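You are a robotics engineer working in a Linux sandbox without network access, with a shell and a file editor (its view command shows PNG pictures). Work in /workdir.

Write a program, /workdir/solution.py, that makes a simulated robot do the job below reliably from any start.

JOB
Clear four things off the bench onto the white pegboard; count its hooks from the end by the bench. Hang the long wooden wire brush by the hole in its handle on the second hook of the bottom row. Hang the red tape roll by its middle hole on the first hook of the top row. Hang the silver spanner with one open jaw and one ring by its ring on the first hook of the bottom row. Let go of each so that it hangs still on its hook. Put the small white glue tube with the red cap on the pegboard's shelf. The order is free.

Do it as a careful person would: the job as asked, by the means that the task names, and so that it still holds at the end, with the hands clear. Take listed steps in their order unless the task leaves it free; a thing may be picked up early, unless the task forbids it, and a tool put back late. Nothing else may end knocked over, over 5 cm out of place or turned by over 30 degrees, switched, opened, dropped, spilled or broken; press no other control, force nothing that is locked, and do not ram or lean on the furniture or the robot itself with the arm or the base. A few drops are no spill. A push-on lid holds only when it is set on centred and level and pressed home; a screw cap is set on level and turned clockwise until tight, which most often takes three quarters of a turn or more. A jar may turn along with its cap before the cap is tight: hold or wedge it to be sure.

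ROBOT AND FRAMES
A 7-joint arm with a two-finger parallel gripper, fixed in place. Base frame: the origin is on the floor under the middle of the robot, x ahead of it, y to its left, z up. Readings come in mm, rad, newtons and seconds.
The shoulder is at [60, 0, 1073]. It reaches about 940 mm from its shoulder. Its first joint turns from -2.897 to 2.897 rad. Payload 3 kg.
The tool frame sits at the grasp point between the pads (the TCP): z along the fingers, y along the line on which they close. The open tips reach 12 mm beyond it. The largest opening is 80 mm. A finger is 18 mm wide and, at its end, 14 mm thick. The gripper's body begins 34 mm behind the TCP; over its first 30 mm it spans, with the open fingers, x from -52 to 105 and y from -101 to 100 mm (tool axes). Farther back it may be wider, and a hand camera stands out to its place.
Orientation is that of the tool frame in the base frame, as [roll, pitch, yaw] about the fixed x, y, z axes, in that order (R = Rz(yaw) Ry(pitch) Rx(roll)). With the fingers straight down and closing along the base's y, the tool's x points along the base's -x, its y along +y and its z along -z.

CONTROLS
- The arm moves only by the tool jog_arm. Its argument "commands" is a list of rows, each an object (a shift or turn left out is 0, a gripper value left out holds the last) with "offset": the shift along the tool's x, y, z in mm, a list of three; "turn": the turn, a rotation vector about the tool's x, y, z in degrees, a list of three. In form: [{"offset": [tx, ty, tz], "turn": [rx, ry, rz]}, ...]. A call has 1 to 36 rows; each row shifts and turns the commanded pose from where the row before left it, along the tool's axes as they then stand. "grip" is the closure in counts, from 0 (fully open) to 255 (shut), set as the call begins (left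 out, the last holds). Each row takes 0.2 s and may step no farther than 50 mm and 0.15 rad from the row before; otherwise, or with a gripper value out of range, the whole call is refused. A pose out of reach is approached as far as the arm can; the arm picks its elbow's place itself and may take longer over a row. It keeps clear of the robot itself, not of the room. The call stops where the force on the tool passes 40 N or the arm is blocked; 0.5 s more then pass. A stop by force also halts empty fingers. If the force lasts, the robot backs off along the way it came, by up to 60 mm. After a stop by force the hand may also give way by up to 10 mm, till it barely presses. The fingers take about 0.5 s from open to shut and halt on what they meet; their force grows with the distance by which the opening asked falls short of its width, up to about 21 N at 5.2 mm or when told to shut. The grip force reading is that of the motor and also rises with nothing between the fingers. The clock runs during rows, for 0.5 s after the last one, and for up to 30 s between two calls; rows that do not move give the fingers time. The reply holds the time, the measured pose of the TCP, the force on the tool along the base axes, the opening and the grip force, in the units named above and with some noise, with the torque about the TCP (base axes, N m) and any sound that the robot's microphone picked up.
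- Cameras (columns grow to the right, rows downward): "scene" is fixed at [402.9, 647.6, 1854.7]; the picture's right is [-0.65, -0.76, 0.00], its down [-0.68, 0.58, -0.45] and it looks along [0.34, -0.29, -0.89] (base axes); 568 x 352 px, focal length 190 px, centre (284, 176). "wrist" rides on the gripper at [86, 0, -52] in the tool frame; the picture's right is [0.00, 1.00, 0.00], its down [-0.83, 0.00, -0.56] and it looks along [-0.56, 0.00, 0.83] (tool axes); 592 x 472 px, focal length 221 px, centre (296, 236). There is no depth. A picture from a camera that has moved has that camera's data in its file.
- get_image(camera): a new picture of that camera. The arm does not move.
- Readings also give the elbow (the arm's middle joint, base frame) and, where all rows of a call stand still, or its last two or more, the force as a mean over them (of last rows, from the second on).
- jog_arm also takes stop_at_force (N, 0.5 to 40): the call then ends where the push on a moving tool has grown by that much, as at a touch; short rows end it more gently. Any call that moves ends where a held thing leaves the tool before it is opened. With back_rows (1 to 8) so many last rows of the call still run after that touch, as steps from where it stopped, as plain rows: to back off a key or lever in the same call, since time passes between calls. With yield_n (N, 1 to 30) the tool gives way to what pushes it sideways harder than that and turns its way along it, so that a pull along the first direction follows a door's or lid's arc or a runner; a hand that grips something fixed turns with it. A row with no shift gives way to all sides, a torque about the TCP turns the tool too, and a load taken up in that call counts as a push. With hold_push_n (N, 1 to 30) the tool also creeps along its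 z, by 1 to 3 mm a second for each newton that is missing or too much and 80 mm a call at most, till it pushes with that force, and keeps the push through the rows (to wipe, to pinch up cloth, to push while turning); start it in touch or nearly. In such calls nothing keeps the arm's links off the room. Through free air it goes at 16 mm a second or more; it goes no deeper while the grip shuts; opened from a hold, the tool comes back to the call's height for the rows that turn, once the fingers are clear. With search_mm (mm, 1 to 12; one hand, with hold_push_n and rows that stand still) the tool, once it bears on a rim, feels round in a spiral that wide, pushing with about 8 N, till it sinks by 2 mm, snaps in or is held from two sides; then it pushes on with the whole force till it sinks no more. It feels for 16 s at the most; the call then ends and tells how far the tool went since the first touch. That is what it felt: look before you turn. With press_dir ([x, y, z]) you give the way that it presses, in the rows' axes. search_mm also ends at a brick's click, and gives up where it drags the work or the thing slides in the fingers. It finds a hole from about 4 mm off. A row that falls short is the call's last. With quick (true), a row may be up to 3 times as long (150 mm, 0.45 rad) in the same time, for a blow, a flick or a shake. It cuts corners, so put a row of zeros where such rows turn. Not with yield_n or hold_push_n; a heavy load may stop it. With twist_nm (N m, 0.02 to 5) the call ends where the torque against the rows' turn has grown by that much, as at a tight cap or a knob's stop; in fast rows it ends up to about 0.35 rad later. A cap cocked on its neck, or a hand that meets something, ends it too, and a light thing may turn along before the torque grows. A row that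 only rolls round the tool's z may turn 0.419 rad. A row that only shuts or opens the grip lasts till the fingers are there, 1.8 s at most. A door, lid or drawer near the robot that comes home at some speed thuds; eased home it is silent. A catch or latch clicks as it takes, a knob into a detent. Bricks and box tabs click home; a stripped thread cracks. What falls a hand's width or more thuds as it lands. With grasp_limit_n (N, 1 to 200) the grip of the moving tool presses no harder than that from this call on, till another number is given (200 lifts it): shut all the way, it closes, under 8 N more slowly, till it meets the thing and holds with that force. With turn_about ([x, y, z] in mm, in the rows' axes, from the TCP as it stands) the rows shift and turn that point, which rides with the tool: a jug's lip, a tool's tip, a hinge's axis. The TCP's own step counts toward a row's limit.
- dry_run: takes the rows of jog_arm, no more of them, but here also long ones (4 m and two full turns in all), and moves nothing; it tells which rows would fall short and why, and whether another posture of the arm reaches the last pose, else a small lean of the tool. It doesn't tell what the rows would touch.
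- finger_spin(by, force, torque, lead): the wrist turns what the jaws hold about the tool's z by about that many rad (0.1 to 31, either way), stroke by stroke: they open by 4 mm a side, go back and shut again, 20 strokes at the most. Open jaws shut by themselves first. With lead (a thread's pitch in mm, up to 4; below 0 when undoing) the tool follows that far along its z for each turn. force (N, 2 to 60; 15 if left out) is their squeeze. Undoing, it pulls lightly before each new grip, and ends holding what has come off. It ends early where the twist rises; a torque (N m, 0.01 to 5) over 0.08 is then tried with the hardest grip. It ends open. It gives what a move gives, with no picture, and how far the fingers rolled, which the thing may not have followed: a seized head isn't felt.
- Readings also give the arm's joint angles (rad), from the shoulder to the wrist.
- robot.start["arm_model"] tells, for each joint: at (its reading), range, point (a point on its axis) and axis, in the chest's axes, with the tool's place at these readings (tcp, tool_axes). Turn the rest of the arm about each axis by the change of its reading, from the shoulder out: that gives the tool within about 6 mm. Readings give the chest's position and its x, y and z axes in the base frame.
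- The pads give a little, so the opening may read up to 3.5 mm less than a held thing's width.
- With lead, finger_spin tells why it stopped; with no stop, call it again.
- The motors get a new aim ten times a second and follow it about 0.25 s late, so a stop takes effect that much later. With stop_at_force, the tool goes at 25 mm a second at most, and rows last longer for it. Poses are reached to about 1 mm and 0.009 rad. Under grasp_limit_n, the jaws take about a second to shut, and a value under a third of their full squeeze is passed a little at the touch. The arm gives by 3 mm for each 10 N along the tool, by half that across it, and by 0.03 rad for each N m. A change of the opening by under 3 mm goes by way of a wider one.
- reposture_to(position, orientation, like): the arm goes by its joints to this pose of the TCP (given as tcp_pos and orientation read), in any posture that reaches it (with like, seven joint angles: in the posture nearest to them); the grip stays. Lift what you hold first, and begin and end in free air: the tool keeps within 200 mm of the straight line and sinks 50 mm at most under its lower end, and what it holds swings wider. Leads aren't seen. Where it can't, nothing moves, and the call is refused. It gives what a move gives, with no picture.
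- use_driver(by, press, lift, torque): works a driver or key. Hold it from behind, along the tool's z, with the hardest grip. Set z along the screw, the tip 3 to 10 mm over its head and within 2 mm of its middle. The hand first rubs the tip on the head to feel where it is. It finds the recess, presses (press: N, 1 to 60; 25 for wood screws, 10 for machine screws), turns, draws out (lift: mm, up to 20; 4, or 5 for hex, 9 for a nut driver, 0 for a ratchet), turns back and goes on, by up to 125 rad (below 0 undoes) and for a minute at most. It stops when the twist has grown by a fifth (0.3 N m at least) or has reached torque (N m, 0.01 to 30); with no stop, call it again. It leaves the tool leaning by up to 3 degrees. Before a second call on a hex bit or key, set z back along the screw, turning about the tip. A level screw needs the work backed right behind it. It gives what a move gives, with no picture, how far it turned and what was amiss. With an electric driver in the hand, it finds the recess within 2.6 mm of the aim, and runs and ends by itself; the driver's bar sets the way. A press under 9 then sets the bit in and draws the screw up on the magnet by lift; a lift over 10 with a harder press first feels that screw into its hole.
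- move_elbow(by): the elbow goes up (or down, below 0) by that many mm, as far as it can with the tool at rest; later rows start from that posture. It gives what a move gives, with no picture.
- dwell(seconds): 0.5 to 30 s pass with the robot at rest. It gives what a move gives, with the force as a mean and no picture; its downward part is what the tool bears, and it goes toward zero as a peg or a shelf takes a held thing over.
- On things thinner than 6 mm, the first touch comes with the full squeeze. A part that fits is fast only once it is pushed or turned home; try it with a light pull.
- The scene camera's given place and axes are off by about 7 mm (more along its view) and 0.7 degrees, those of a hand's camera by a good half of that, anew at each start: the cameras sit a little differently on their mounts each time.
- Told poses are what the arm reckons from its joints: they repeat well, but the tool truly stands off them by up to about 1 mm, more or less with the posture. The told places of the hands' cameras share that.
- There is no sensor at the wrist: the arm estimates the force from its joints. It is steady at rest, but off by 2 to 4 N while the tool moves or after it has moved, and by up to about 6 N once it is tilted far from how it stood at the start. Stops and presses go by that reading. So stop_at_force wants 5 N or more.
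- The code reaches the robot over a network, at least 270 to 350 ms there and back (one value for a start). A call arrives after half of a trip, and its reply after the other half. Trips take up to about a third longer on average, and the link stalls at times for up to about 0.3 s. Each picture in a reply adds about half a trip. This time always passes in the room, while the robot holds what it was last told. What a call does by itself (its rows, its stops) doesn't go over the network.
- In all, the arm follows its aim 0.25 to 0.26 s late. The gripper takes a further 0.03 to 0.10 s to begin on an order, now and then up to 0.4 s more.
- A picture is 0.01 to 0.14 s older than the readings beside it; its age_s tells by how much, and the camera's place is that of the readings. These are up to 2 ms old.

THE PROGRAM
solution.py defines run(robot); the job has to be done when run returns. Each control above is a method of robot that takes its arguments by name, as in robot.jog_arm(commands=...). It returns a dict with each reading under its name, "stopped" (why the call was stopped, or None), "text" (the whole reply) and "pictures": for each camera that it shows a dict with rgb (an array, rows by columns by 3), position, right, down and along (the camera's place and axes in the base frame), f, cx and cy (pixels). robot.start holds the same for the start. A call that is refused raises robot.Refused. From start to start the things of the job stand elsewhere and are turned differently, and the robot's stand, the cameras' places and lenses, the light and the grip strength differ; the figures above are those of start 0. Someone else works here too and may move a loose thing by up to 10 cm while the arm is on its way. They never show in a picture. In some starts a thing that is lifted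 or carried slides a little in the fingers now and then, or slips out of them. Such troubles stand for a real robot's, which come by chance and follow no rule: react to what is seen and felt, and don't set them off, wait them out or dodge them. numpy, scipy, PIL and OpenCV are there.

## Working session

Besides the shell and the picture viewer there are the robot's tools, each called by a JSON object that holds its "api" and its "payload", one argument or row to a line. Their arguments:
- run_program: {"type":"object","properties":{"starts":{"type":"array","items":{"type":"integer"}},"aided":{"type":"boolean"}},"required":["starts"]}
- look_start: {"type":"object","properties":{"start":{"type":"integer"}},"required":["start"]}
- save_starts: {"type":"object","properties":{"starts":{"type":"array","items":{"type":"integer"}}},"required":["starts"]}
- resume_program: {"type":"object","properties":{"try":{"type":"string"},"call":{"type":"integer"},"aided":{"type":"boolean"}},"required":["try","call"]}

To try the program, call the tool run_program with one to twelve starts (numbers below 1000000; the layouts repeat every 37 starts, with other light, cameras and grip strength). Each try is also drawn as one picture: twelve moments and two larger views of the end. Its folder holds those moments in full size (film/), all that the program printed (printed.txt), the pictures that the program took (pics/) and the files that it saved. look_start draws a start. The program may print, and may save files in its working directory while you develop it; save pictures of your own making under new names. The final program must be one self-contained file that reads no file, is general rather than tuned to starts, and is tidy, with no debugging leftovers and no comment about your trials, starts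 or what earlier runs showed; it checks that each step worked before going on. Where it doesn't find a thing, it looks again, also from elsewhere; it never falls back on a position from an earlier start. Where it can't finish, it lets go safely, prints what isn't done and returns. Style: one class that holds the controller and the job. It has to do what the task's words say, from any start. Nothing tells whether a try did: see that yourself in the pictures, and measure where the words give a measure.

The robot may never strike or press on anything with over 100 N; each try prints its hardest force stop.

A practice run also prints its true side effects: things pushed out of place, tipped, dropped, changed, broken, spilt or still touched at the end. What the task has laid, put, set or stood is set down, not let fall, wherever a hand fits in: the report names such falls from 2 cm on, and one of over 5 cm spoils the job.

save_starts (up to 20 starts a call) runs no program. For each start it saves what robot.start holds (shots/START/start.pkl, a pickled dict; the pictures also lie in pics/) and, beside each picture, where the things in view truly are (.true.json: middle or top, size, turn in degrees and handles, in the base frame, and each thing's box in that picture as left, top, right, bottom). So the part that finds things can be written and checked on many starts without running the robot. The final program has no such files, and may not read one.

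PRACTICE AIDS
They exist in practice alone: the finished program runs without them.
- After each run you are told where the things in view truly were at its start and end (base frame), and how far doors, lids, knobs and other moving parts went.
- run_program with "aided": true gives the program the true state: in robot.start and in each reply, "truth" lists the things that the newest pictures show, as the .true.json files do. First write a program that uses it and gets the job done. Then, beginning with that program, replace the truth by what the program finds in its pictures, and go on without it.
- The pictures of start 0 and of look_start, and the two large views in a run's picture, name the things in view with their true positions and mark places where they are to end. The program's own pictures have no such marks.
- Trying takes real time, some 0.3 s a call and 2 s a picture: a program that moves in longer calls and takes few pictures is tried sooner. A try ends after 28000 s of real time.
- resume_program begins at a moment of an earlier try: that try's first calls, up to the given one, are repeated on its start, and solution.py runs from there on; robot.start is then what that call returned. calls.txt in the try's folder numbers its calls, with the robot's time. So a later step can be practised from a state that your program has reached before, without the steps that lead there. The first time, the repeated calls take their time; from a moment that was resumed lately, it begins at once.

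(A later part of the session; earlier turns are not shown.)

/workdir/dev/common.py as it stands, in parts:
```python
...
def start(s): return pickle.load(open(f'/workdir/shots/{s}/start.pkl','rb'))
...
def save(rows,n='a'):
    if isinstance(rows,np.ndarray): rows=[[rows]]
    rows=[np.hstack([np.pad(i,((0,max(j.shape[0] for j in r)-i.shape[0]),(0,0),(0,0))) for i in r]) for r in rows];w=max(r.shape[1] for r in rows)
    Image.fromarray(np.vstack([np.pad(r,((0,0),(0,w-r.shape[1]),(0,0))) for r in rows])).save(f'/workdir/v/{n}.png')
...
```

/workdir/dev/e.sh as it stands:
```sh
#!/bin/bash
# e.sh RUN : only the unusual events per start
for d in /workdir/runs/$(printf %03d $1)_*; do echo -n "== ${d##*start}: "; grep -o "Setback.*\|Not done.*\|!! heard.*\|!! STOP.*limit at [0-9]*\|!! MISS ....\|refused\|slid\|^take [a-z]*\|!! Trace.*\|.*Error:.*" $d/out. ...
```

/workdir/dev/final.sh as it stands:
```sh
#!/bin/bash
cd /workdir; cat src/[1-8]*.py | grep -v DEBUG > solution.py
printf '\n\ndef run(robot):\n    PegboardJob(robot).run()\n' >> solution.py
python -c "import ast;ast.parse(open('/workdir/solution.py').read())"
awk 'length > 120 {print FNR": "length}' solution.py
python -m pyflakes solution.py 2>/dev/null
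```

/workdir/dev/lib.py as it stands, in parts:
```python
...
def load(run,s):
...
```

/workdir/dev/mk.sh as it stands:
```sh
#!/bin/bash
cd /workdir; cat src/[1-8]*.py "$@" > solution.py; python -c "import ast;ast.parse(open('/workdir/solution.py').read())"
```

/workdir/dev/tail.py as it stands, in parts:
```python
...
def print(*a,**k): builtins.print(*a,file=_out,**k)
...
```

```bash
cd /workdir && sed -n 930,1390p solution.py
```

```text
            routes[0] = route
        if (np.minimum(attainable, 12) > gaps)[:, best].any():
            raise NoWay("there is no clear way for the arm")
        return route if count or detour else route[::3]

    def go_by(self, route, pose):
        """Goes through the postures of a route that ends at a pose. Tells whether the arm kept to them."""
        postures = stages(self.arm, route, 110 if self.thing else 300)      # short stages keep a load from swinging
        stops = inverse(self.arm.base) @ [*tool_poses(self.arm, postures)[:-1], pose]
        for like, stop, allowed in zip(postures, stops, [0.4] * (len(stops) - 1) + [0.9]):
            try:
                stopped = self.read(self.robot.reposture_to(
                    position=stop[:3, 3].tolist(), orientation=roll_pitch_yaw(stop).tolist(), like=like.tolist()))
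            except self.robot.Refused:
                return False
            if stopped:
                raise Setback(stopped)
            if norm(self.posture - like) > allowed:
                return False
        return True

    def travel(self, pose, posture=None):
        """Takes the tool to a pose by the arm's joints."""
        if posture is None and self.hand_gap(None, self.opening, pose) > 10:
            posture = self.posture_for(pose)
        if posture is None:
            raise NoWay("a pose is out of reach")
        for detour in (0, 0.05, 0.1, 0.15, 0.2, 0.25):
            if self.go_by(self.route_to(posture, detour), pose):
                self.read(self.robot.dwell(seconds=0.5))
                self.aim = pose
                return
        raise NoWay("the arm found no way")

    # ------------------------------------------------------------ looking

    def look(self):
        """A picture from the wrist camera, with the fingers and the palm masked out."""
        shot = self.robot.get_image(camera="wrist")["pictures"]["wrist"]
        free = np.pad(np.ones(np.subtract(shot["rgb"].shape[:2], 6), np.uint8), 3)
        picture = Picture(blur(shot["rgb"], 0.7), self.mount, shot["f"],
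                          np.array([shot["cx"], shot["cy"]]) - 0.5, free)
        finger = ((11, -2, 14), (11, 17, 14), (13, -2, -40), (13, 30, -40), (13, 30, -22))
        for side in (-1, 1):
            corners = [(face * x, side * (self.opening / 2 + y), z) for face in (-1, 1) for x, y, z in finger]
            cv2.fillConvexPoly(free, cv2.convexHull(project(picture, corners).astype(np.int32)), 0)
        free[int(project(picture, (19, 0, -32))[1]):] = 0
        return picture._replace(pose=self.tool @ picture.pose)

    def find_board(self):
        """Draws the hand back over the shoulder and pans till the pegboard is in view."""
        wrist = self.arm.points[1] + (140, 10, 420)
        self.jog(shift(-100) @ self.tool)
        for pan in (-15, -55, 25, 65, -95):
            self.jog(shift(*wrist) @ turn(Z, pan) @ shift(160) @ facing(40, 180), step=40, angle=0.14)
            placing = rough_board(self.look())
            if placing is not None:
                return placing
        raise Setback("the pegboard is not in view")

    def enter_room(self, placing):
        base = base_in_room(placing)
        self.tool = base @ inverse(self.arm.base) @ self.tool
        self.arm = self.arm._replace(base=base)
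        self.boxes, self.rods = FIXED_BOXES + [HOOK_SPACE], MAGNIFIER_RODS + carry_rods(base, STAND_RODS)

    def measure_board(self):
        """Looks at the board from several sides: that places it, calibrates the camera and shows the hooks."""
        placing, pictures = self.find_board(), []
        for aside in (0, 50, -50):
            self.enter_room(placing)
            for y, z, yaw, dip, roll in BOARD_VIEWS:
                with suppress(Setback):
                    self.travel(shift(-190, y + aside, z) @ turn(Z, yaw) @ facing(dip, roll))
                    picture = self.look()
                    pictures.append(picture._replace(pose=inverse(self.arm.base) @ picture.pose))
            if len(pictures) < 3:
                continue
            placing, error, misfit = calibrate(pictures, placing)
            self.enter_room(placing)
            bottom, top = find_hooks([p._replace(pose=self.arm.base @ p.pose @ error) for p in pictures], placing[3])
            if misfit < 1 and len(bottom) >= 2 and top:
                self.mount, self.boxes = self.mount @ error, FIXED_BOXES
                self.prongs = {SPANNER.name: bottom[0][0], BRUSH.name: bottom[1][0], TAPE.name: top[0][0]}
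                for prong in sum(bottom + top, []):
                    tip, bend, root = on_prongs(prong, [0, TIP_LENGTH, TIP_LENGTH + prong.length])
                    self.rods += [(tip, bend, PRONG_RADIUS), (bend, root, PRONG_RADIUS)]
                return
        raise Setback("the hooks could not be made out")

    def survey(self, things):
        """Finds the things on the bench; looks from more places for those that don't show. Gives the pictures."""
        self.lying, pictures = {}, []
        for views in BENCH_VIEWS:
            new = []
            for x, y, yaw in views:
                with suppress(Setback):
                    self.travel(shift(x, y, BENCH_TOP + 290) @ turn(Z, yaw) @ FINGERS_DOWN)
                    new.append(self.look())
            found = {thing.name: spot(thing, new) for thing in things if new and thing.name not in self.lying}
            self.lying.update({name: pose for name, pose in found.items() if pose is not None})
            pictures += new
            if len(self.lying) == len(things):
                break
        return pictures

    # ------------------------------------------------------------ planning

    def missed_at(self, pose):
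        return any(distance(pose, miss) < 8 for miss in self.misses)

    def grip_posture(self, thing, place, grip):
        """The posture from which the hand can go down to a grip on a thing that lies at a place, or None."""
        pose, opening = place @ grip_pose(thing, grip), thing.width + SPARE
        if grip.deep and clearance(carry_beads([pose], beads(finger_rods(opening))), [BENCH])[0] < 1:
            return None
        if self.missed_at(pose) or self.hand_gap(thing, opening, pose @ HOVER, pose) < 4:
            return None
        return self.posture_for(pose @ HOVER, pose)

    def open_ways(self, thing, held, eases=(0.5, 0.25, 0.05)):
        """The ways to the board that are open to a thing held like that, each with the posture to begin it in."""
        for ease, way in product(eases, ways_to_board(thing, self.prongs.get(thing.name))):
            poses = way @ inverse(held)
            if self.hand_gap(thing, thing.width + SPARE, *poses) > 2:
                lowered = shift(z=-thing.play) @ poses[-1]
                posture = self.posture_for(*poses, lowered, lowered @ shift(z=-25), least_ease=ease)
                if posture is not None:
                    yield way, posture

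    def final_grip(self, thing, place):
        """A grip in which a thing can be taken from a place and brought to the board, and its posture; or None."""
        def crampedness(grip):
            return max(0, 15 - self.hand_gap(thing, thing.width + SPARE, place @ grip_pose(thing, grip))) // 6

        for ease, grip in product((0.25, 0.1), sorted(thing.grips, key=crampedness)):
            posture = self.grip_posture(thing, place, grip)
            if posture is not None and any(self.open_ways(thing, held_pose(thing, grip), [ease])):
                return grip, posture
        return None

    def plan_fetch(self, thing):
        return self.final_grip(thing, self.lying[thing.name])

    def free_places(self, thing, near):
        """The places where a thing would lie wholly on the bench and clear of the others."""
        return (place for place in open_places(near) if self.thing_gaps(thing, [place])[0] > 25
                and carry(place, beads(thing.rods)[:, :3])[:, 1].min() > BENCH[0][1])

    def better_places(self, thing, near):
        """The places from which a thing could be brought to the board."""
        if thing is SPANNER:
            return (place for place in EDGE_PLACES
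                    if self.thing_gaps(thing, [place])[0] > 25 and self.final_grip(thing, place))
        return (place for place in self.free_places(thing, near)
                if all(self.final_grip(thing, place @ turn(Z, slack)) for slack in (-12, 12)))

    def plan_slide(self, thing):
        """For a thing that can't be taken as it lies: a grip, its posture and a path to a better place; or None."""
        place = self.lying[thing.name]
        goals = list(islice(self.better_places(thing, place), 4))
        grips = (grip for grip in sliding_grips(thing) if self.grip_posture(thing, place, grip) is not None)
        for grip in islice(grips, 12):
            for goal, unturned in product(goals, (0, 0.5, 1)):
                inside = shift(y=max(0, 190 - goal[1, 3])) @ goal
                legs = [shift(*unturned * (inside - place)[:3, 3]) @ place, inside, goal]
                path = [place, *subdivide(place, legs, 10, 0.08)]
                gaps, poses = self.thing_gaps(thing, path), path @ grip_pose(thing, grip)
                if gaps.min() > min(4, gaps[0] - 1) and self.hand_gap(thing, thing.width, *poses) > 3:
                    posture = self.posture_for(poses[0] @ HOVER, *poses[::2], poses[-1] @ HOVER)
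                    if posture is not None:
                        return grip, posture, path
        return None

    def pulls(self, thing):
        """The straight pulls that would bring a thing nearer to the open middle of the bench, past the others."""
        place = self.lying[thing.name]
        for length, aside in product((100, 50), (0, -35, 35, -70, 70)):
            pull = carry(turn(Z, heading(OPEN_BENCH - place[:3, 3]) + aside), length * X)
            gaps = self.thing_gaps(thing, [place, *subdivide(place, [shift(*pull) @ place], 15, 1)])
            if gaps.min() > min(4, gaps[0] - 1) and place[1, 3] + pull[1] > min(place[1, 3] - 1, 200):
                yield pull

    def plan_drag(self, thing):
        """For a thing that no grip suits: a pose with a fingertip on it, an opening, a posture, a pull; or None."""
        place = self.lying[thing.name]
        presses = [(self.hand_gap(thing, opening, pose), point, pose, opening)
                   for point in carry(place, thing.tops) for pose, opening in pressing_poses(point)
                   if not self.missed_at(pose)]
        presses.sort(key=lambda press: -min(press[0], 12))
        for pull, (gap, point, pose, opening) in product(self.pulls(thing), presses):
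            tips_over = thing is TAPE and (point - place[:3, 3]) @ unit(pull) > 10
            poses = pose @ HOVER, pose, shift(*pull) @ pose, shift(*pull) @ pose @ HOVER
            if gap > 1 and not tips_over and self.hand_gap(thing, opening, *poses) > 1:
                posture = self.posture_for(*poses)
                if posture is not None:
                    return inverse(place) @ shift(z=4) @ pose, opening, posture, pull
        return None

    # ------------------------------------------------------------ on the bench

    def check_place(self, thing):
        """Sees that a thing still lies about where it did, and gives its pose."""
        place, picture = self.lying[thing.name], self.look()
        guesses = [place @ shift(x) for x in (0, -5, 5)]
        seen, share = best_fit(picture, thing.outlines, guesses, ABOUT_FLAT)
        if share < 0.5:
            seen, share = best_fit(picture, thing.outlines, guesses, PROPPED_UP)
        if share < 0.5:
            seen = spot(thing, [picture])
        if seen is None or norm((seen - place)[:3, 3]) > 15:
            raise Setback(f"the {thing.name} is not where it was")
        seen = shift(*seen[:2, 3], BENCH_TOP) @ turn(Z, heading((place if thing is TAPE else seen)[:3, 0]))
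        if norm(between(place, seen)[3:]) > 0.2:
            raise Setback(f"the {thing.name} lies otherwise than it did")
        self.lying[thing.name] = seen
        return seen

    def reach_down(self, thing, tool, opening, posture):
        """Lowers the tool to a pose in a thing's frame, with a look before each leg."""
        self.tries[thing.name] += 1
        self.misses.append(self.lying[thing.name] @ tool)
        self.set_opening(opening)
        self.travel(self.lying[thing.name] @ tool @ HOVER, posture)
        from_above = self.check_place(thing)
        self.move(from_above @ tool @ shift(z=-thing.level - 22), step=15)
        place = self.check_place(thing)
        if thing is TUBE:       # seen end on, it doesn't show how far off it is
            place = place @ shift(between(place, from_above)[0])
        pose = place @ tool
        if self.hand_gap(thing, opening, self.tool, pose) < 0:
            raise Setback(f"there is no room to reach the {thing.name}")
        self.jog(*(pose @ shift(z=z) for z in (-4, -2.5, -1, 0)), step=4, stop_at_force=9)
        if self.tool[2, 3] > pose[2, 3] + 3:
            raise Setback(f"the fingers met something on their way down to the {thing.name}")

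    def take(self, thing, grip, posture):
        """Shuts the fingers on a thing."""
        self.reach_down(thing, grip_pose(thing, grip), thing.width + SPARE, posture)
        self.set_opening(0)
        if not thing.width / 2 < self.opening < thing.width + SPARE / 2:
            self.set_opening(thing.width + SPARE)
            raise Setback(f"the fingers missed the {thing.name}")
        del self.lying[thing.name]
        self.thing, self.held, self.misses = thing, held_pose(thing, grip), []

    def lift(self):
        """Raises the held thing; one at the bench's edge is drawn in over the bench on its way up."""
        inwards = shift(y=max(BENCH[0][1] + 100 - (self.tool @ self.held)[1, 3], 0))
        slant = [self.tool @ shift(z=-15), inwards @ self.tool @ HOVER]
        clear = (self.thing_gaps(self.thing, subdivide(slant[0], slant, 10, 1) @ self.held).min() > 3
                 and self.hand_gap(self.thing, self.opening, *slant) > 3)
        self.jog(*(slant if clear else [self.tool @ HOVER]), step=12)
        self.check_grip()

    def let_go(self):
        self.set_opening(self.opening + SPARE)
        self.thing = None

    def set_down(self, pose):
        self.jog(shift(z=0.5) @ pose, step=2, stop_at_force=7)
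        self.let_go()
        self.move(self.tool @ HOVER, step=15)

    def slide(self, thing, grip, posture, path):
        self.take(thing, grip, posture)
        self.move(*shift(z=4) @ path @ grip_pose(thing, grip))
        self.set_down(path[-1] @ grip_pose(thing, grip))

    def drag(self, thing, tool, opening, posture, pull):
        self.reach_down(thing, tool, opening, posture)
        self.jog(shift(z=-10) @ self.tool, step=1, stop_at_force=6)
        self.jog(shift(*pull) @ self.tool, step=5, hold_push_n=7, press_dir=(-self.tool[2, :3]).tolist())
        self.move(self.tool @ HOVER, step=15)

    def lay_tape_flat(self, pictures):
        """Tips the tape roll over if the pictures show it standing on its rim. Tells whether it did."""
        place = spot(STANDING_TAPE, pictures)
        if place is None:
            return False
        top = place @ shift(z=44) @ turn(Z, 0 if (OPEN_BENCH - place[:3, 3]) @ place[:3, 0] > 0 else 180)
        for yaw, lean in product((0, 180, 90, -90), (0, -25)):
            start, end = (top @ grip_pose(TAPE, Grip(x, yaw, lean)) for x in (-40, 15))
            poses = start @ HOVER, start, end, end @ HOVER
            posture = self.posture_for(*poses)
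            if posture is not None and self.hand_gap(TAPE, 0, *poses) > 3:
                self.set_opening(0)
                self.travel(poses[0], posture)
                self.move(*poses[1:], step=8)
                return True
        return False

    def put_back(self):
        """Lays what the fingers hold on a free part of the bench."""
        for place in islice(self.free_places(self.thing, shift(*OPEN_BENCH)), 100):
            pose = place @ inverse(self.held)
            posture = self.posture_for(pose @ HOVER, pose)
            if posture is not None and self.hand_gap(self.thing, self.opening + SPARE, pose @ HOVER, pose) > 2:
                self.travel(pose @ HOVER, posture)
                self.set_down(pose)
                return
        raise Setback(f"there is no room to lay the {self.thing.name} down")

    # ------------------------------------------------------------ at the board

    def check_hold(self):
        """Sees how the thing sits in the fingers now."""
        self.check_grip()
        if self.thing is TUBE:      # the fingers hide all of it but its end
            return
        picture = self.look()._replace(pose=self.mount)
        held, share = best_fit(picture, self.thing.outlines, [self.held], GRIPPED)
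        if share < 0.58:
            held, share = best_fit(picture, self.thing.outlines, SLIPS @ self.held, GRIPPED)
        if share < 0.48:
            raise Setback(f"the {self.thing.name} sits badly in the fingers")
        self.held = held

    def hole_offset(self, place):
        """How far the held thing's hole is from where it would be at a place."""
        return (self.tool @ self.held @ self.thing.hole - place @ self.thing.hole)[:3, 3]

    def follow(self, way, trail):
        """Leads the held thing along a way and lowers it. Tells whether it bears there; notes its steps in trail."""
        thing = self.thing
        for place, step, allowed in [(way[1], 12, np.inf)] + [(place, 4, 7) for place in way[1:]]:
            trail.append(self.tool)
            if self.hand_gap(thing, self.opening, self.tool, place @ inverse(self.held)) < -2:
                return False
            self.jog(place @ inverse(self.held), step=step, angle=step / 100)
            self.check_hold()
            if norm(self.hole_offset(place)) > allowed:
                return False
        trail.append(self.tool)
        down = -Z if thing is TUBE or thing is TAPE else -way[-1][:3, 0]
        self.jog(shift(*(thing.play + 7) * down) @ self.tool, step=1, stop_at_force=6)
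        self.check_hold()
        return abs(self.hole_offset(way[-1]) @ down - thing.play) < 4.5

    def approach(self, thing):
        """Carries the held thing to the beginning of a way to its place, and gives that way."""
        for way, posture in islice(self.open_ways(thing, self.held), 4):
            with suppress(NoWay):
                self.travel(way[0] @ inverse(self.held), posture)
                self.check_hold()
                return way
        raise Setback(f"the arm found no way to the board with the {thing.name}")

    def deliver(self, thing):
        """Brings the held thing to its place on the board and lets go once it bears there."""
        for nudge in SHELF_NUDGES if thing is TUBE else HOOK_NUDGES:
            way, trail = self.approach(thing), []
            try:
                if self.follow(shift(*nudge) @ way, trail):
                    self.let_go()
                    return
            finally:
                if self.holding() or thing is TUBE:
                    self.jog(*reversed(trail), step=4, angle=0.04)
                else:
                    self.jog(self.tool @ shift(z=-65), step=10)
        raise Setback(f"the {thing.name} would not go onto its place")

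    def shows_on_board(self, thing, place):
        """Whether a new picture shows a thing at its place on the board."""
        picture = self.look()
        if thing is TUBE:
            shelf = np.stack(np.meshgrid(np.arange(-95, 25), place[1, 3] + np.arange(-80, 80), SHELF_TOP + 12), -1)
            redness = np.log(sample(picture.rgb, project(picture, shelf[:, :, 0])) + 10) @ (1, -2, 1)
            return (redness > 0.3).sum() > 40
        seen, share = best_fit(picture, thing.outlines, [place], HANGING)
        return share > 0.55

    def confirm(self, thing):
        """Sees that a thing stays where it was let go; looks from more places if it doesn't show."""
        best_way = ways_to_board(thing, self.prongs.get(thing.name))[0]
        place = self.placed[thing.name] = shift(z=-thing.play) @ best_way[-1]
        if self.shows_on_board(thing, place):
            return
        for offset, up in (((-190, 0, 150), Z), ((-190, 90, 110), -Z), ((-200, -70, 130), Z)):
            with suppress(Setback):
                self.travel(looking(place[:3, 3] + offset, place[:3, 3], up) @ inverse(self.mount))
                if self.shows_on_board(thing, place):
                    return
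        del self.placed[thing.name]
        raise Setback(f"the {thing.name} did not stay on the board")

    # ------------------------------------------------------------ the job

    def left_over(self):
        return [thing for thing in THINGS.values() if thing.name not in self.placed]

    def fetch(self, thing, grip, posture):
        self.take(thing, grip, posture)
        self.lift()
        self.deliver(thing)
        self.confirm(thing)

    def stand_back(self):
        """Takes the hand away from the board, lets all come to rest and sees that it is still in place."""
        self.set_opening(0)
        self.travel(OVERVIEW)
        self.read(self.robot.dwell(seconds=5))
        for name in list(self.placed):
            self.confirm(THINGS[name])

    def next_step(self):
        """Clears one thing away, or else moves one to where it can be taken. Tells whether there was one."""
        pictures = self.survey(self.left_over())
        if pictures and TAPE.name not in {*self.lying, *self.placed} and self.lay_tape_flat(pictures):
            return True
        things = sorted((THINGS[name] for name in self.lying), key=lambda thing: self.tries[thing.name] // 3)
        moves = [(self.plan_fetch, self.fetch), (self.plan_slide, self.slide), (self.plan_drag, self.drag)]
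        for self.leeway, (plan_move, move), thing in product((0, 8, 16), moves, things):
            if plan := plan_move(thing):
                move(thing, *plan)
                return True
        for thing in self.left_over():      # what is gone from the bench may have been left on the board
            if self.tries[thing.name] and thing.name not in self.lying:
                with suppress(Setback):
                    self.confirm(thing)
        return False

    def recover(self):
        """Gets the hand off the bench and empty."""
        self.read(self.robot.dwell(seconds=1))
        if self.tool[2, 3] < BENCH_TOP + 70:
            self.jog(self.tool @ HOVER, step=15)
        if self.holding():
            self.put_back()
        self.thing = None

    def clear_bench(self):
        idle = 0
        for _ in range(40):
            try:
                self.recover()
                if self.left_over() and idle < 2:
                    idle = 0 if self.next_step() else idle + 1
                else:
                    self.stand_back()
                    return
            except (Setback, self.robot.Refused) as setback:
                print(f"Setback: {setback}")
        self.recover()

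    def run(self):
        try:
            self.measure_board()
            self.clear_bench()
        except (Setback, self.robot.Refused) as setback:
            print(f"Gave up: {setback}")
        for thing in self.left_over():
            print(f"Not done: the {thing.name} is not on the pegboard.")


def run(robot):
    PegboardJob(robot).run()
```

```bash
cd /workdir && cat dev/tail.py && cat dev/c.py && ls runs/035_start148/pics | sed -n 1,400p | tr '\n' ' ' | cut -c1-3000; ls runs/035_start148/film
```

```text
np.set_printoptions(suppress=True,precision=2,linewidth=190)
import pickle,io,traceback,builtins
DEBUG=1;LIMIT=1000
_out=io.StringIO()
def print(*a,**k): builtins.print(*a,file=_out,**k)
class Spy:
    def __init__(s,r): s.r=r;s.start=r.start;s.Refused=r.Refused;s.n=-1;s.last={};s.t=0;s.calls=[]
    def __getattr__(s,name):
        def f(**k):
            s.n+=1
            if s.n>LIMIT: raise RuntimeError('too many calls')
            try: o=getattr(s.r,name)(**k)
            except s.Refused as e: print(f'[{s.n}] refused',name);s.calls.append((name,k,str(e)));raise
            s.calls.append((name,k,{a:b for a,b in o.items() if a not in('pictures','text')}));s.last=o;s.t=o.get('time_s',s.t)
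            if o.get('stopped') and 'as much as' not in o['stopped']: print(f'[{s.n}] !! STOP',name,o['stopped'])
            for l in o['text'].split('\n'):
                if 'sound' in l or 'heard' in l: print(f'[{s.n}] !!',l)
            return o
        return f
class Dev(PegboardJob):
    log=[]
    def look(s):
        p=super().look();s.log.append(dict(tool=inverse(s.arm.base)@s.tool,q=s.posture,opening=s.opening,held=s.held,thing=s.thing and s.thing.name,truth=s.robot.last.get('truth'),call=s.robot.n,why=traceback.extract_stack()[-2].name))
        print(f'<{len(s.log)-1}@{s.robot.n}>',end=' ');return p
def run(robot):
    j=Dev(Spy(robot))
    try: j.run()
    except Exception: print('!!',traceback.format_exc()[-600:])
    pickle.dump(dict(log=j.log,calls=j.robot.calls,mount=j.mount,base=j.arm.base,placed=j.placed,prongs={k:tuple(v) for k,v in j.prongs.items()}),open('log.pkl','wb'))
    open('out.txt','w').write(_out.getvalue())
exec(open('/workdir/dev/lib.py').read())
run,s,a,b=map(int,sys.argv[1:5]);L=pickle.load(open(f'/workdir/runs/{run:03d}_start{s}/log.pkl','rb'));j=offline(s%37);j.lying={}
for n,(name,k,o) in enumerate(L['calls']):
    if a<=n<=b and name not in('dwell','get_image'):
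        if isinstance(o,str): print(n,'REFUSED',np.array(k.get('like')),o[:150]);continue
        q=np.array(o['joint angles']);j.opening=o['width']
        print(n,name[:3],round(o['time_s']),q,('dq %.2f'%norm(q-k['like'])) if 'like' in k else '',carry(L['base'],o['tcp_pos']).round(),j.route_gaps(q[None]).ravel().round(),'F',(L['base'][:3,:3]@o['contact_force']).round(),(o['stopped'] or '')[:50],np.array(k['like']) if o['stopped'] and 'like' in k else '')
000_scene.json 000_scene.png 000_wrist.json 000_wrist.png 003_wrist.json 003_wrist.png 007_wrist.json 007_wrist.png 013_wrist.json 013_wrist.png 023_wrist.json 023_wrist.png 034_wrist.json 034_wrist.png 040_wrist.json 040_wrist.png 046_wrist.json 046_wrist.png 053_wrist.json 053_wrist.png 059_wrist.json 059_wrist.png 067_wrist.json 067_wrist.png 072_wrist.json 072_wrist.png 076_wrist.json 076_wrist.png 082_wrist.json 082_wrist.png 085_wrist.json 085_wrist.png 115_wrist.json 115_wrist.png 123_wrist.json 123_wrist.png 128_wrist.json 128_wrist.png 131_wrist.json 131_wrist.png 138_wrist.json 138_wrist.png 140_wrist.json 140_wrist.png 156_wrist.json 156_wrist.png 158_wrist.json 158_wrist.png 161_wrist.json 161_wrist.png 163_wrist.json 163_wrist.png 165_wrist.json 165_wrist.png 167_wrist.json 167_wrist.png 169_wrist.json 169_wrist.png 173_wrist.json 173_wrist.png 182_wrist.json 182_wrist.png 186_wrist.json 186_wrist.png 189_wrist.json 189_wrist.png 195_wrist.json 195_wrist.png 197_wrist.json 197_wrist.png 213_wrist.json 213_wrist.png 215_wrist.json 215_wrist.png 217_wrist.json 217_wrist.png 219_wrist.json 219_wrist.png 221_wrist.json 221_wrist.png 223_wrist.json 223_wrist.png 225_wrist.json 225_wrist.png 227_wrist.json 227_wrist.png 230_wrist.json 230_wrist.png 232_wrist.json 232_wrist.png 234_wrist.json 234_wrist.png 236_wrist.json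 236_wrist.png 238_wrist.json 238_wrist.png 240_wrist.json 240_wrist.png 243_wrist.json 243_wrist.png 257_wrist.json 257_wrist.png 261_wrist.json 261_wrist.png 264_wrist.json 264_wrist.png 274_wrist.json 274_wrist.png 276_wrist.json 276_wrist.png 287_wrist.json 287_wrist.png 291_wrist.json 291_wrist.png 294_wrist.json 294_wrist.png 302_wrist.json 302_wrist.png 304_wrist.json 304_wrist.png 316_wrist.json 316_wrist.png 320_wrist.json 320_wrist.png 323_wrist.json 323_wrist.png 329_wrist.json 329_wrist.png 331_wrist.json 331_wrist.png 342_wrist.json 342_wrist.png 344_wrist.json 344_wrist.png 346_wrist.json 346_wrist.png 348_wrist.json 348_wrist.png 350_wrist.json 350_wrist.png 352_wrist.json 352_wrist.png 354_wrist.json 354_wrist.png 356_wrist.json 356_wrist.png 358_wrist.json 358_wrist.png 360_wrist.json 360_wrist.png 362_wrist.json 362_wrist.png 364_wrist.json 364_wrist.png 366_wrist.json 366_wrist.png 369_wrist.json 369_wrist.png 372_wrist.json 372_wrist.png 382_wrist.json 382_wrist.png 383_wrist.json 383_wrist.png 384_wrist.json 384_wrist.png 385_wrist.json 385_wrist.png 
00_0s.png
01_23s.png
02_46s.png
03_78s.png
04_106s.png
05_137s.png
06_174s.png
07_224s.png
08_282s.png
09_368s.png
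10_460s.png
11_570s.png
```

View /workdir/runs/035_start148/film.png

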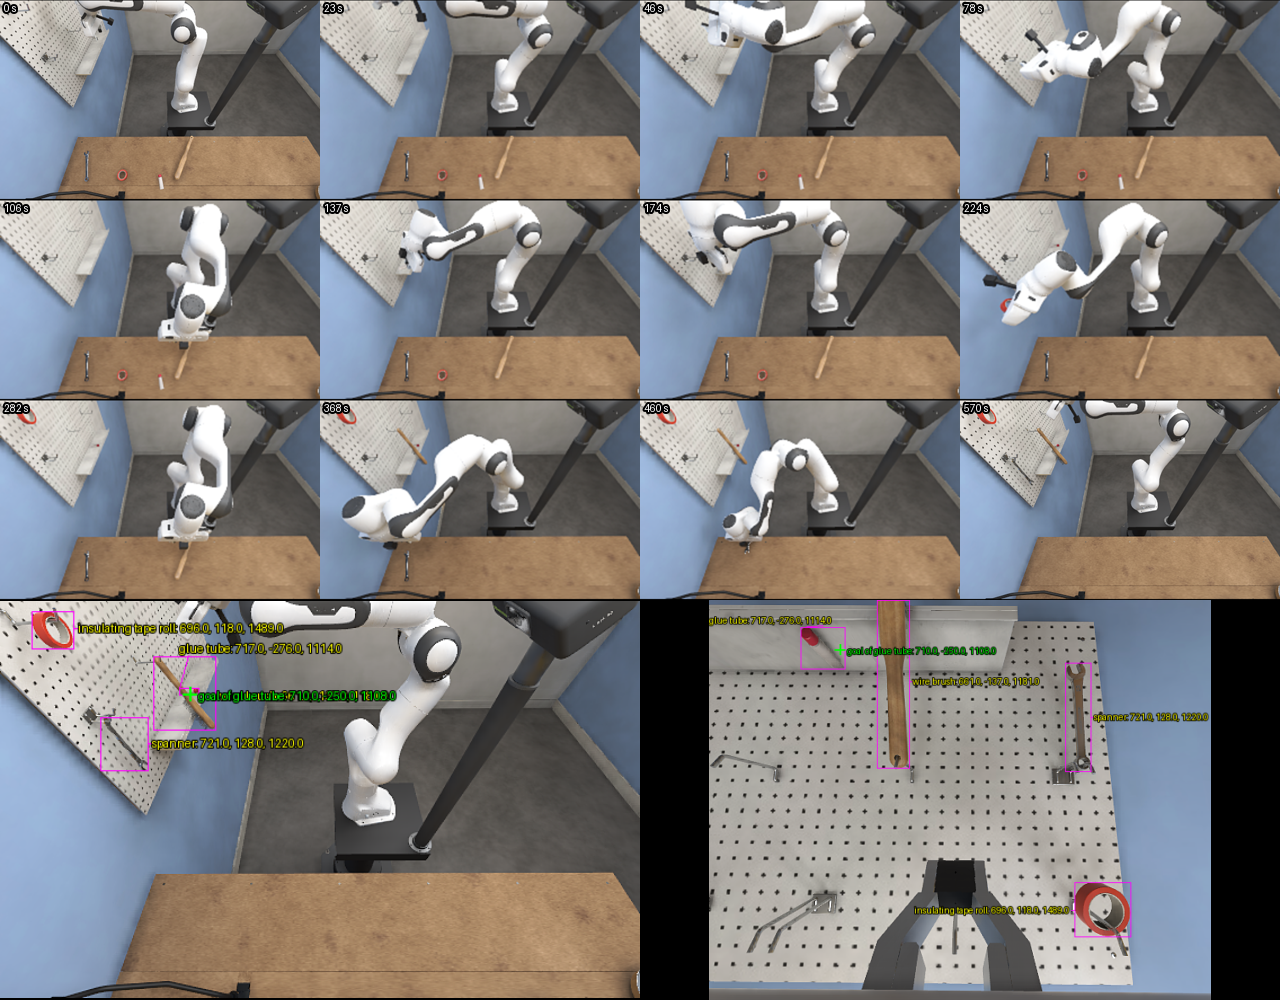

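```bash
cd /workdir && dev/mk.sh dev/tail.py && wc -l solution.py
```

```text
1429 solution.py
```

{"api": "run_program", "payload": {
  "starts": [148],
  "aided": true
}}

```text
start 148: the program ran to its end; ended at 688 s after 404 calls; force stops 0; side effects: none; picture: runs/036_start148/film.png
truly, at the start (base frame, mm): wire brush middle [77.0, 452.0, 840.0], turned 63.0 degrees; bottom second pegboard hook top [709.0, -136.0, 1303.0], turned -90.0 degrees; insulating tape roll middle [438.0, 548.0, 829.0], turned -101.0 degrees; top left pegboard hook top [703.0, 118.0, 1507.0], turned -90.0 degrees; spanner middle [662.0, 496.0, 824.0], turned -72.0 degrees; bottom left pegboard hook top [726.0, 118.0, 1302.0], turned -90.0 degrees; glue tube middle [220.0, 580.0, 826.0], turned -80.0 degrees; pegboard shelf top [710.0, -250.0, 1108.0], turned -90.0 degrees
truly, at the end (base frame, mm): wire brush middle [661.0, -136.0, 1181.0], turned -179.0 degrees; bottom second pegboard hook top [709.0, -136.0, 1303.0], turned -90.0 degrees; insulating tape roll middle [694.0, 118.0, 1489.0], turned 174.0 degrees; top left pegboard hook top [703.0, 118.0, 1507.0], turned -90.0 degrees; spanner middle [722.0, 129.0, 1220.0], turned -167.0 degrees; bottom left pegboard hook top [726.0, 118.0, 1302.0], turned -90.0 degrees; glue tube middle [711.0, -276.0, 1114.0], turned 180.0 degrees; pegboard shelf top [710.0, -250.0, 1108.0], turned -90.0 degrees
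```

```bash
cd /workdir && dev/final.sh && md5sum solution.py && dev/e.sh 36 && tail -30 runs/036_start148/out.txt | cut -c1-400
```

```text
(no output)
```

```bash
cd /workdir && python - <<'E'
from PIL import Image
import json
d='runs/035_start148/pics/'
ns=['257','274','276','287','291','302']
W=Image.new('RGB',(592*3,472*2))
for i,n in enumerate(ns):
    W.paste(Image.open(d+n+'_wrist.png').convert('RGB'),(592*(i%3),472*(i//3)))
    print(n,json.load(open(d+n+'_wrist.json')))
W.save('v/s148_slide.png')
E
```

```text
257 {'position': [568.3, 356.6, 1162.1], 'right': [-1.0, -0.0003, 0.0019], 'down': [0.0008, 0.8273, 0.5618], 'along': [-0.0018, 0.5618, -0.8273], 'f': 221.0, 'cx': 296.0, 'cy': 236.0, 'age_s': 0.085}
274 {'position': [635.7, 565.6, 980.5], 'right': [0.9506, 0.3102, 0.002], 'down': [0.256, -0.7879, 0.5601], 'along': [0.1753, -0.532, -0.8285], 'f': 221.0, 'cx': 296.0, 'cy': 236.0, 'age_s': 0.096}
276 {'position': [637.3, 568.1, 912.4], 'right': [0.9535, 0.3015, 0.0007], 'down': [0.2491, -0.7891, 0.5616], 'along': [0.1698, -0.5353, -0.8274], 'f': 221.0, 'cx': 296.0, 'cy': 236.0, 'age_s': 0.106}
287 {'position': [568.7, 357.2, 1162.1], 'right': [-1.0, -0.0019, 0.0003], 'down': [-0.0014, 0.8274, 0.5616], 'along': [-0.0014, 0.5616, -0.8274], 'f': 221.0, 'cx': 296.0, 'cy': 236.0, 'age_s': 0.1}
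291 {'position': [348.2, 356.2, 1162.1], 'right': [-1.0, -0.0012, 0.0008], 'down': [-0.0007, 0.8253, 0.5647], 'along': [-0.0013, 0.5646, -0.8253], 'f': 221.0, 'cx': 296.0, 'cy': 236.0, 'age_s': 0.086}
302 {'position': [592.3, 528.9, 981.0], 'right': [0.718, 0.696, -0.0019], 'down': [0.5771, -0.5938, 0.5607], 'along': [0.3892, -0.4037, -0.828], 'f': 221.0, 'cx': 296.0, 'cy': 236.0, 'age_s': 0.1}
```

View /workdir/v/s148_slide.png

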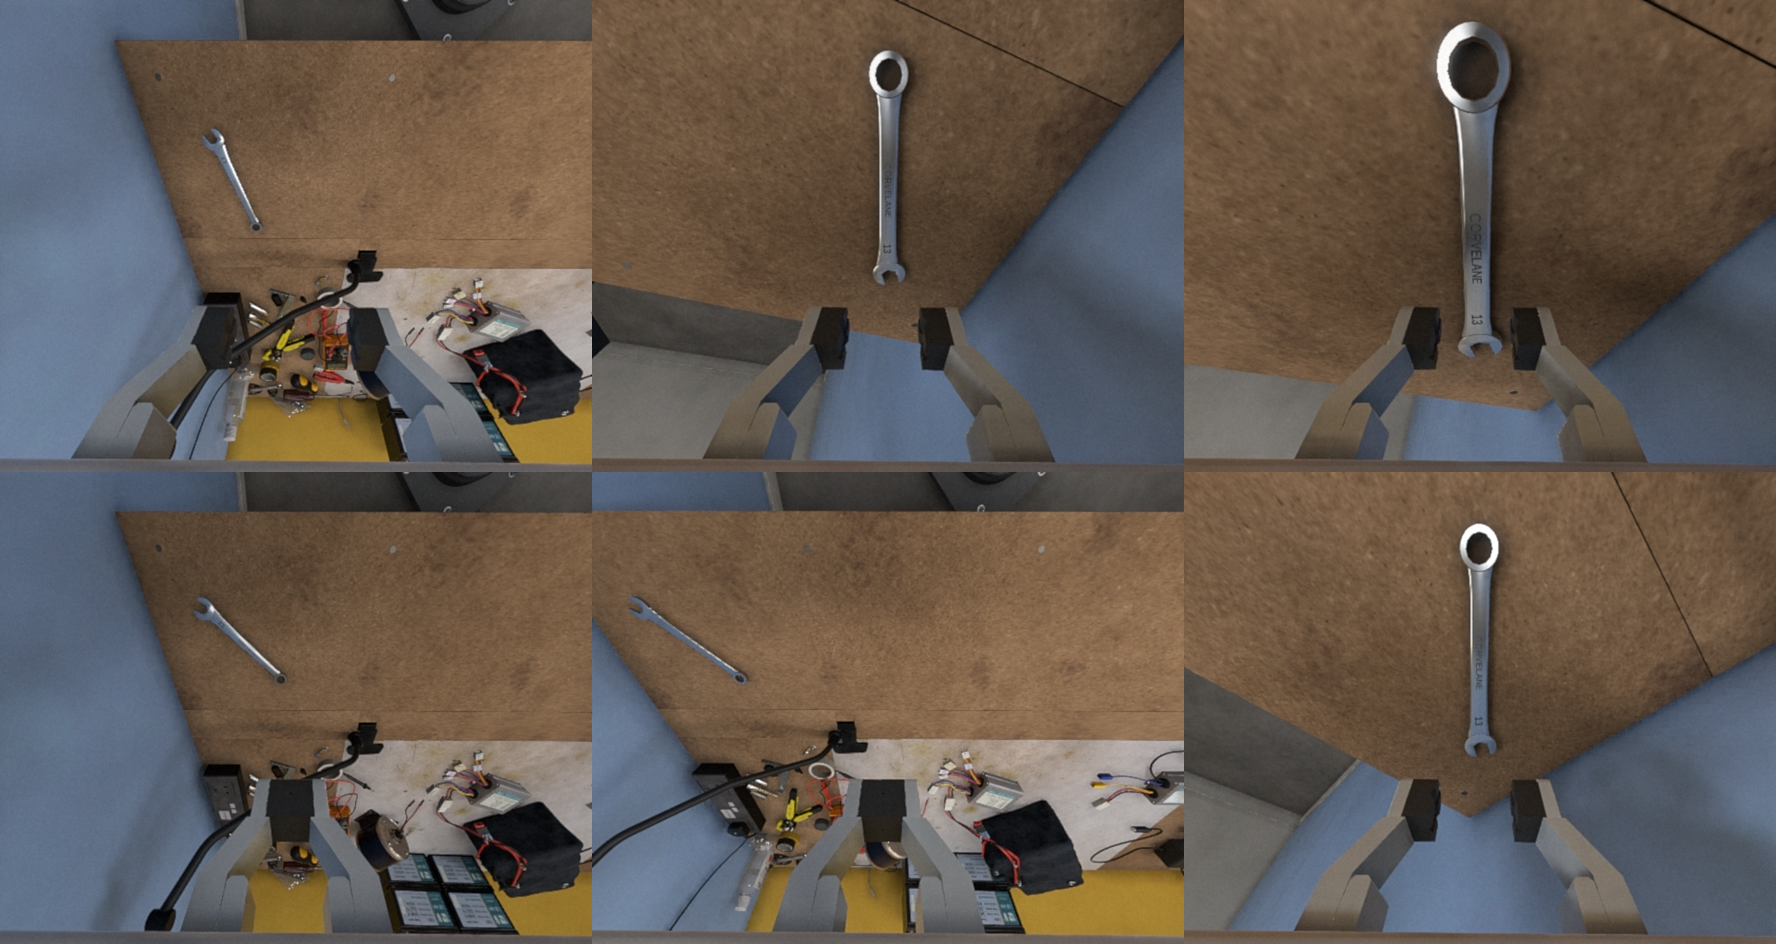

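```bash
cd /workdir && md5sum solution.py; dev/e.sh 36; cat > solution.py <<'E'
def run(robot):
    print(robot.start["text"])
    robot.get_image(camera="wrist")
    robot.get_image(camera="scene")
E
```

```text
8241786f1a94aeea7086d6c72acd5177  solution.py
== 148: gl|ta|MOVED|ta|wi|sp|LEFT|sp|LEFT|sp|slid|sp|slid|sp|
```

{"api": "resume_program", "payload": {
  "try": "035_start148",
  "call": 240,
  "aided": true
}}

```text
start 148: the program ran to its end; ended at 407 s after 2 calls; force stops 1, the hardest at 40 N; side effects: spanner is still touched; picture: runs/037_start148/film.png
truly, at the start (base frame, mm): wire brush middle [77.0, 452.0, 840.0], turned 63.0 degrees; bottom second pegboard hook top [709.0, -136.0, 1303.0], turned -90.0 degrees; insulating tape roll middle [438.0, 548.0, 829.0], turned -101.0 degrees; top left pegboard hook top [703.0, 118.0, 1507.0], turned -90.0 degrees; spanner middle [662.0, 496.0, 824.0], turned -72.0 degrees; bottom left pegboard hook top [726.0, 118.0, 1302.0], turned -90.0 degrees; glue tube middle [220.0, 580.0, 826.0], turned -80.0 degrees; pegboard shelf top [710.0, -250.0, 1108.0], turned -90.0 degrees
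truly, at the end (base frame, mm): wire brush middle [661.0, -137.0, 1181.0], turned -180.0 degrees; bottom second pegboard hook top [709.0, -136.0, 1303.0], turned -90.0 degrees; insulating tape roll middle [696.0, 118.0, 1489.0], turned -91.0 degrees; top left pegboard hook top [703.0, 118.0, 1507.0], turned -90.0 degrees; spanner middle [647.0, 476.0, 824.0], turned -45.0 degrees; bottom left pegboard hook top [726.0, 118.0, 1302.0], turned -90.0 degrees; glue tube middle [717.0, -276.0, 1114.0], turned -180.0 degrees
time_s: 405.5
tcp_pos: [650.5, 470.3, 837.8]
orientation: [3.138, -0.002, 2.333]
contact_force: [0.9, -3.1, 1.0]
torque: [0.39, 0.02, -0.05]
width: 0.0
grasp_force: 16.3
joint angles: [1.04, 1.028, -0.562, 1.216, 0.559, 1.042, 1.232]
elbow: [253.0, 242.2, 1176.2]
joints allow a turn about the tool's z of: [0.873, -5.411]
chest position: [0.0, 0.0, 1073.2]
chest axes: [[1.0, 0.0, 0.0], [0.0, 1.0, 0.0], [0.0, 0.0, 1.0]]
stops so far: 1, the hardest at 40 N
stopped in row 10: the force on the tool passed its limit at 40 N (the readings are from after the stop); the commanded pose is now the measured one
```

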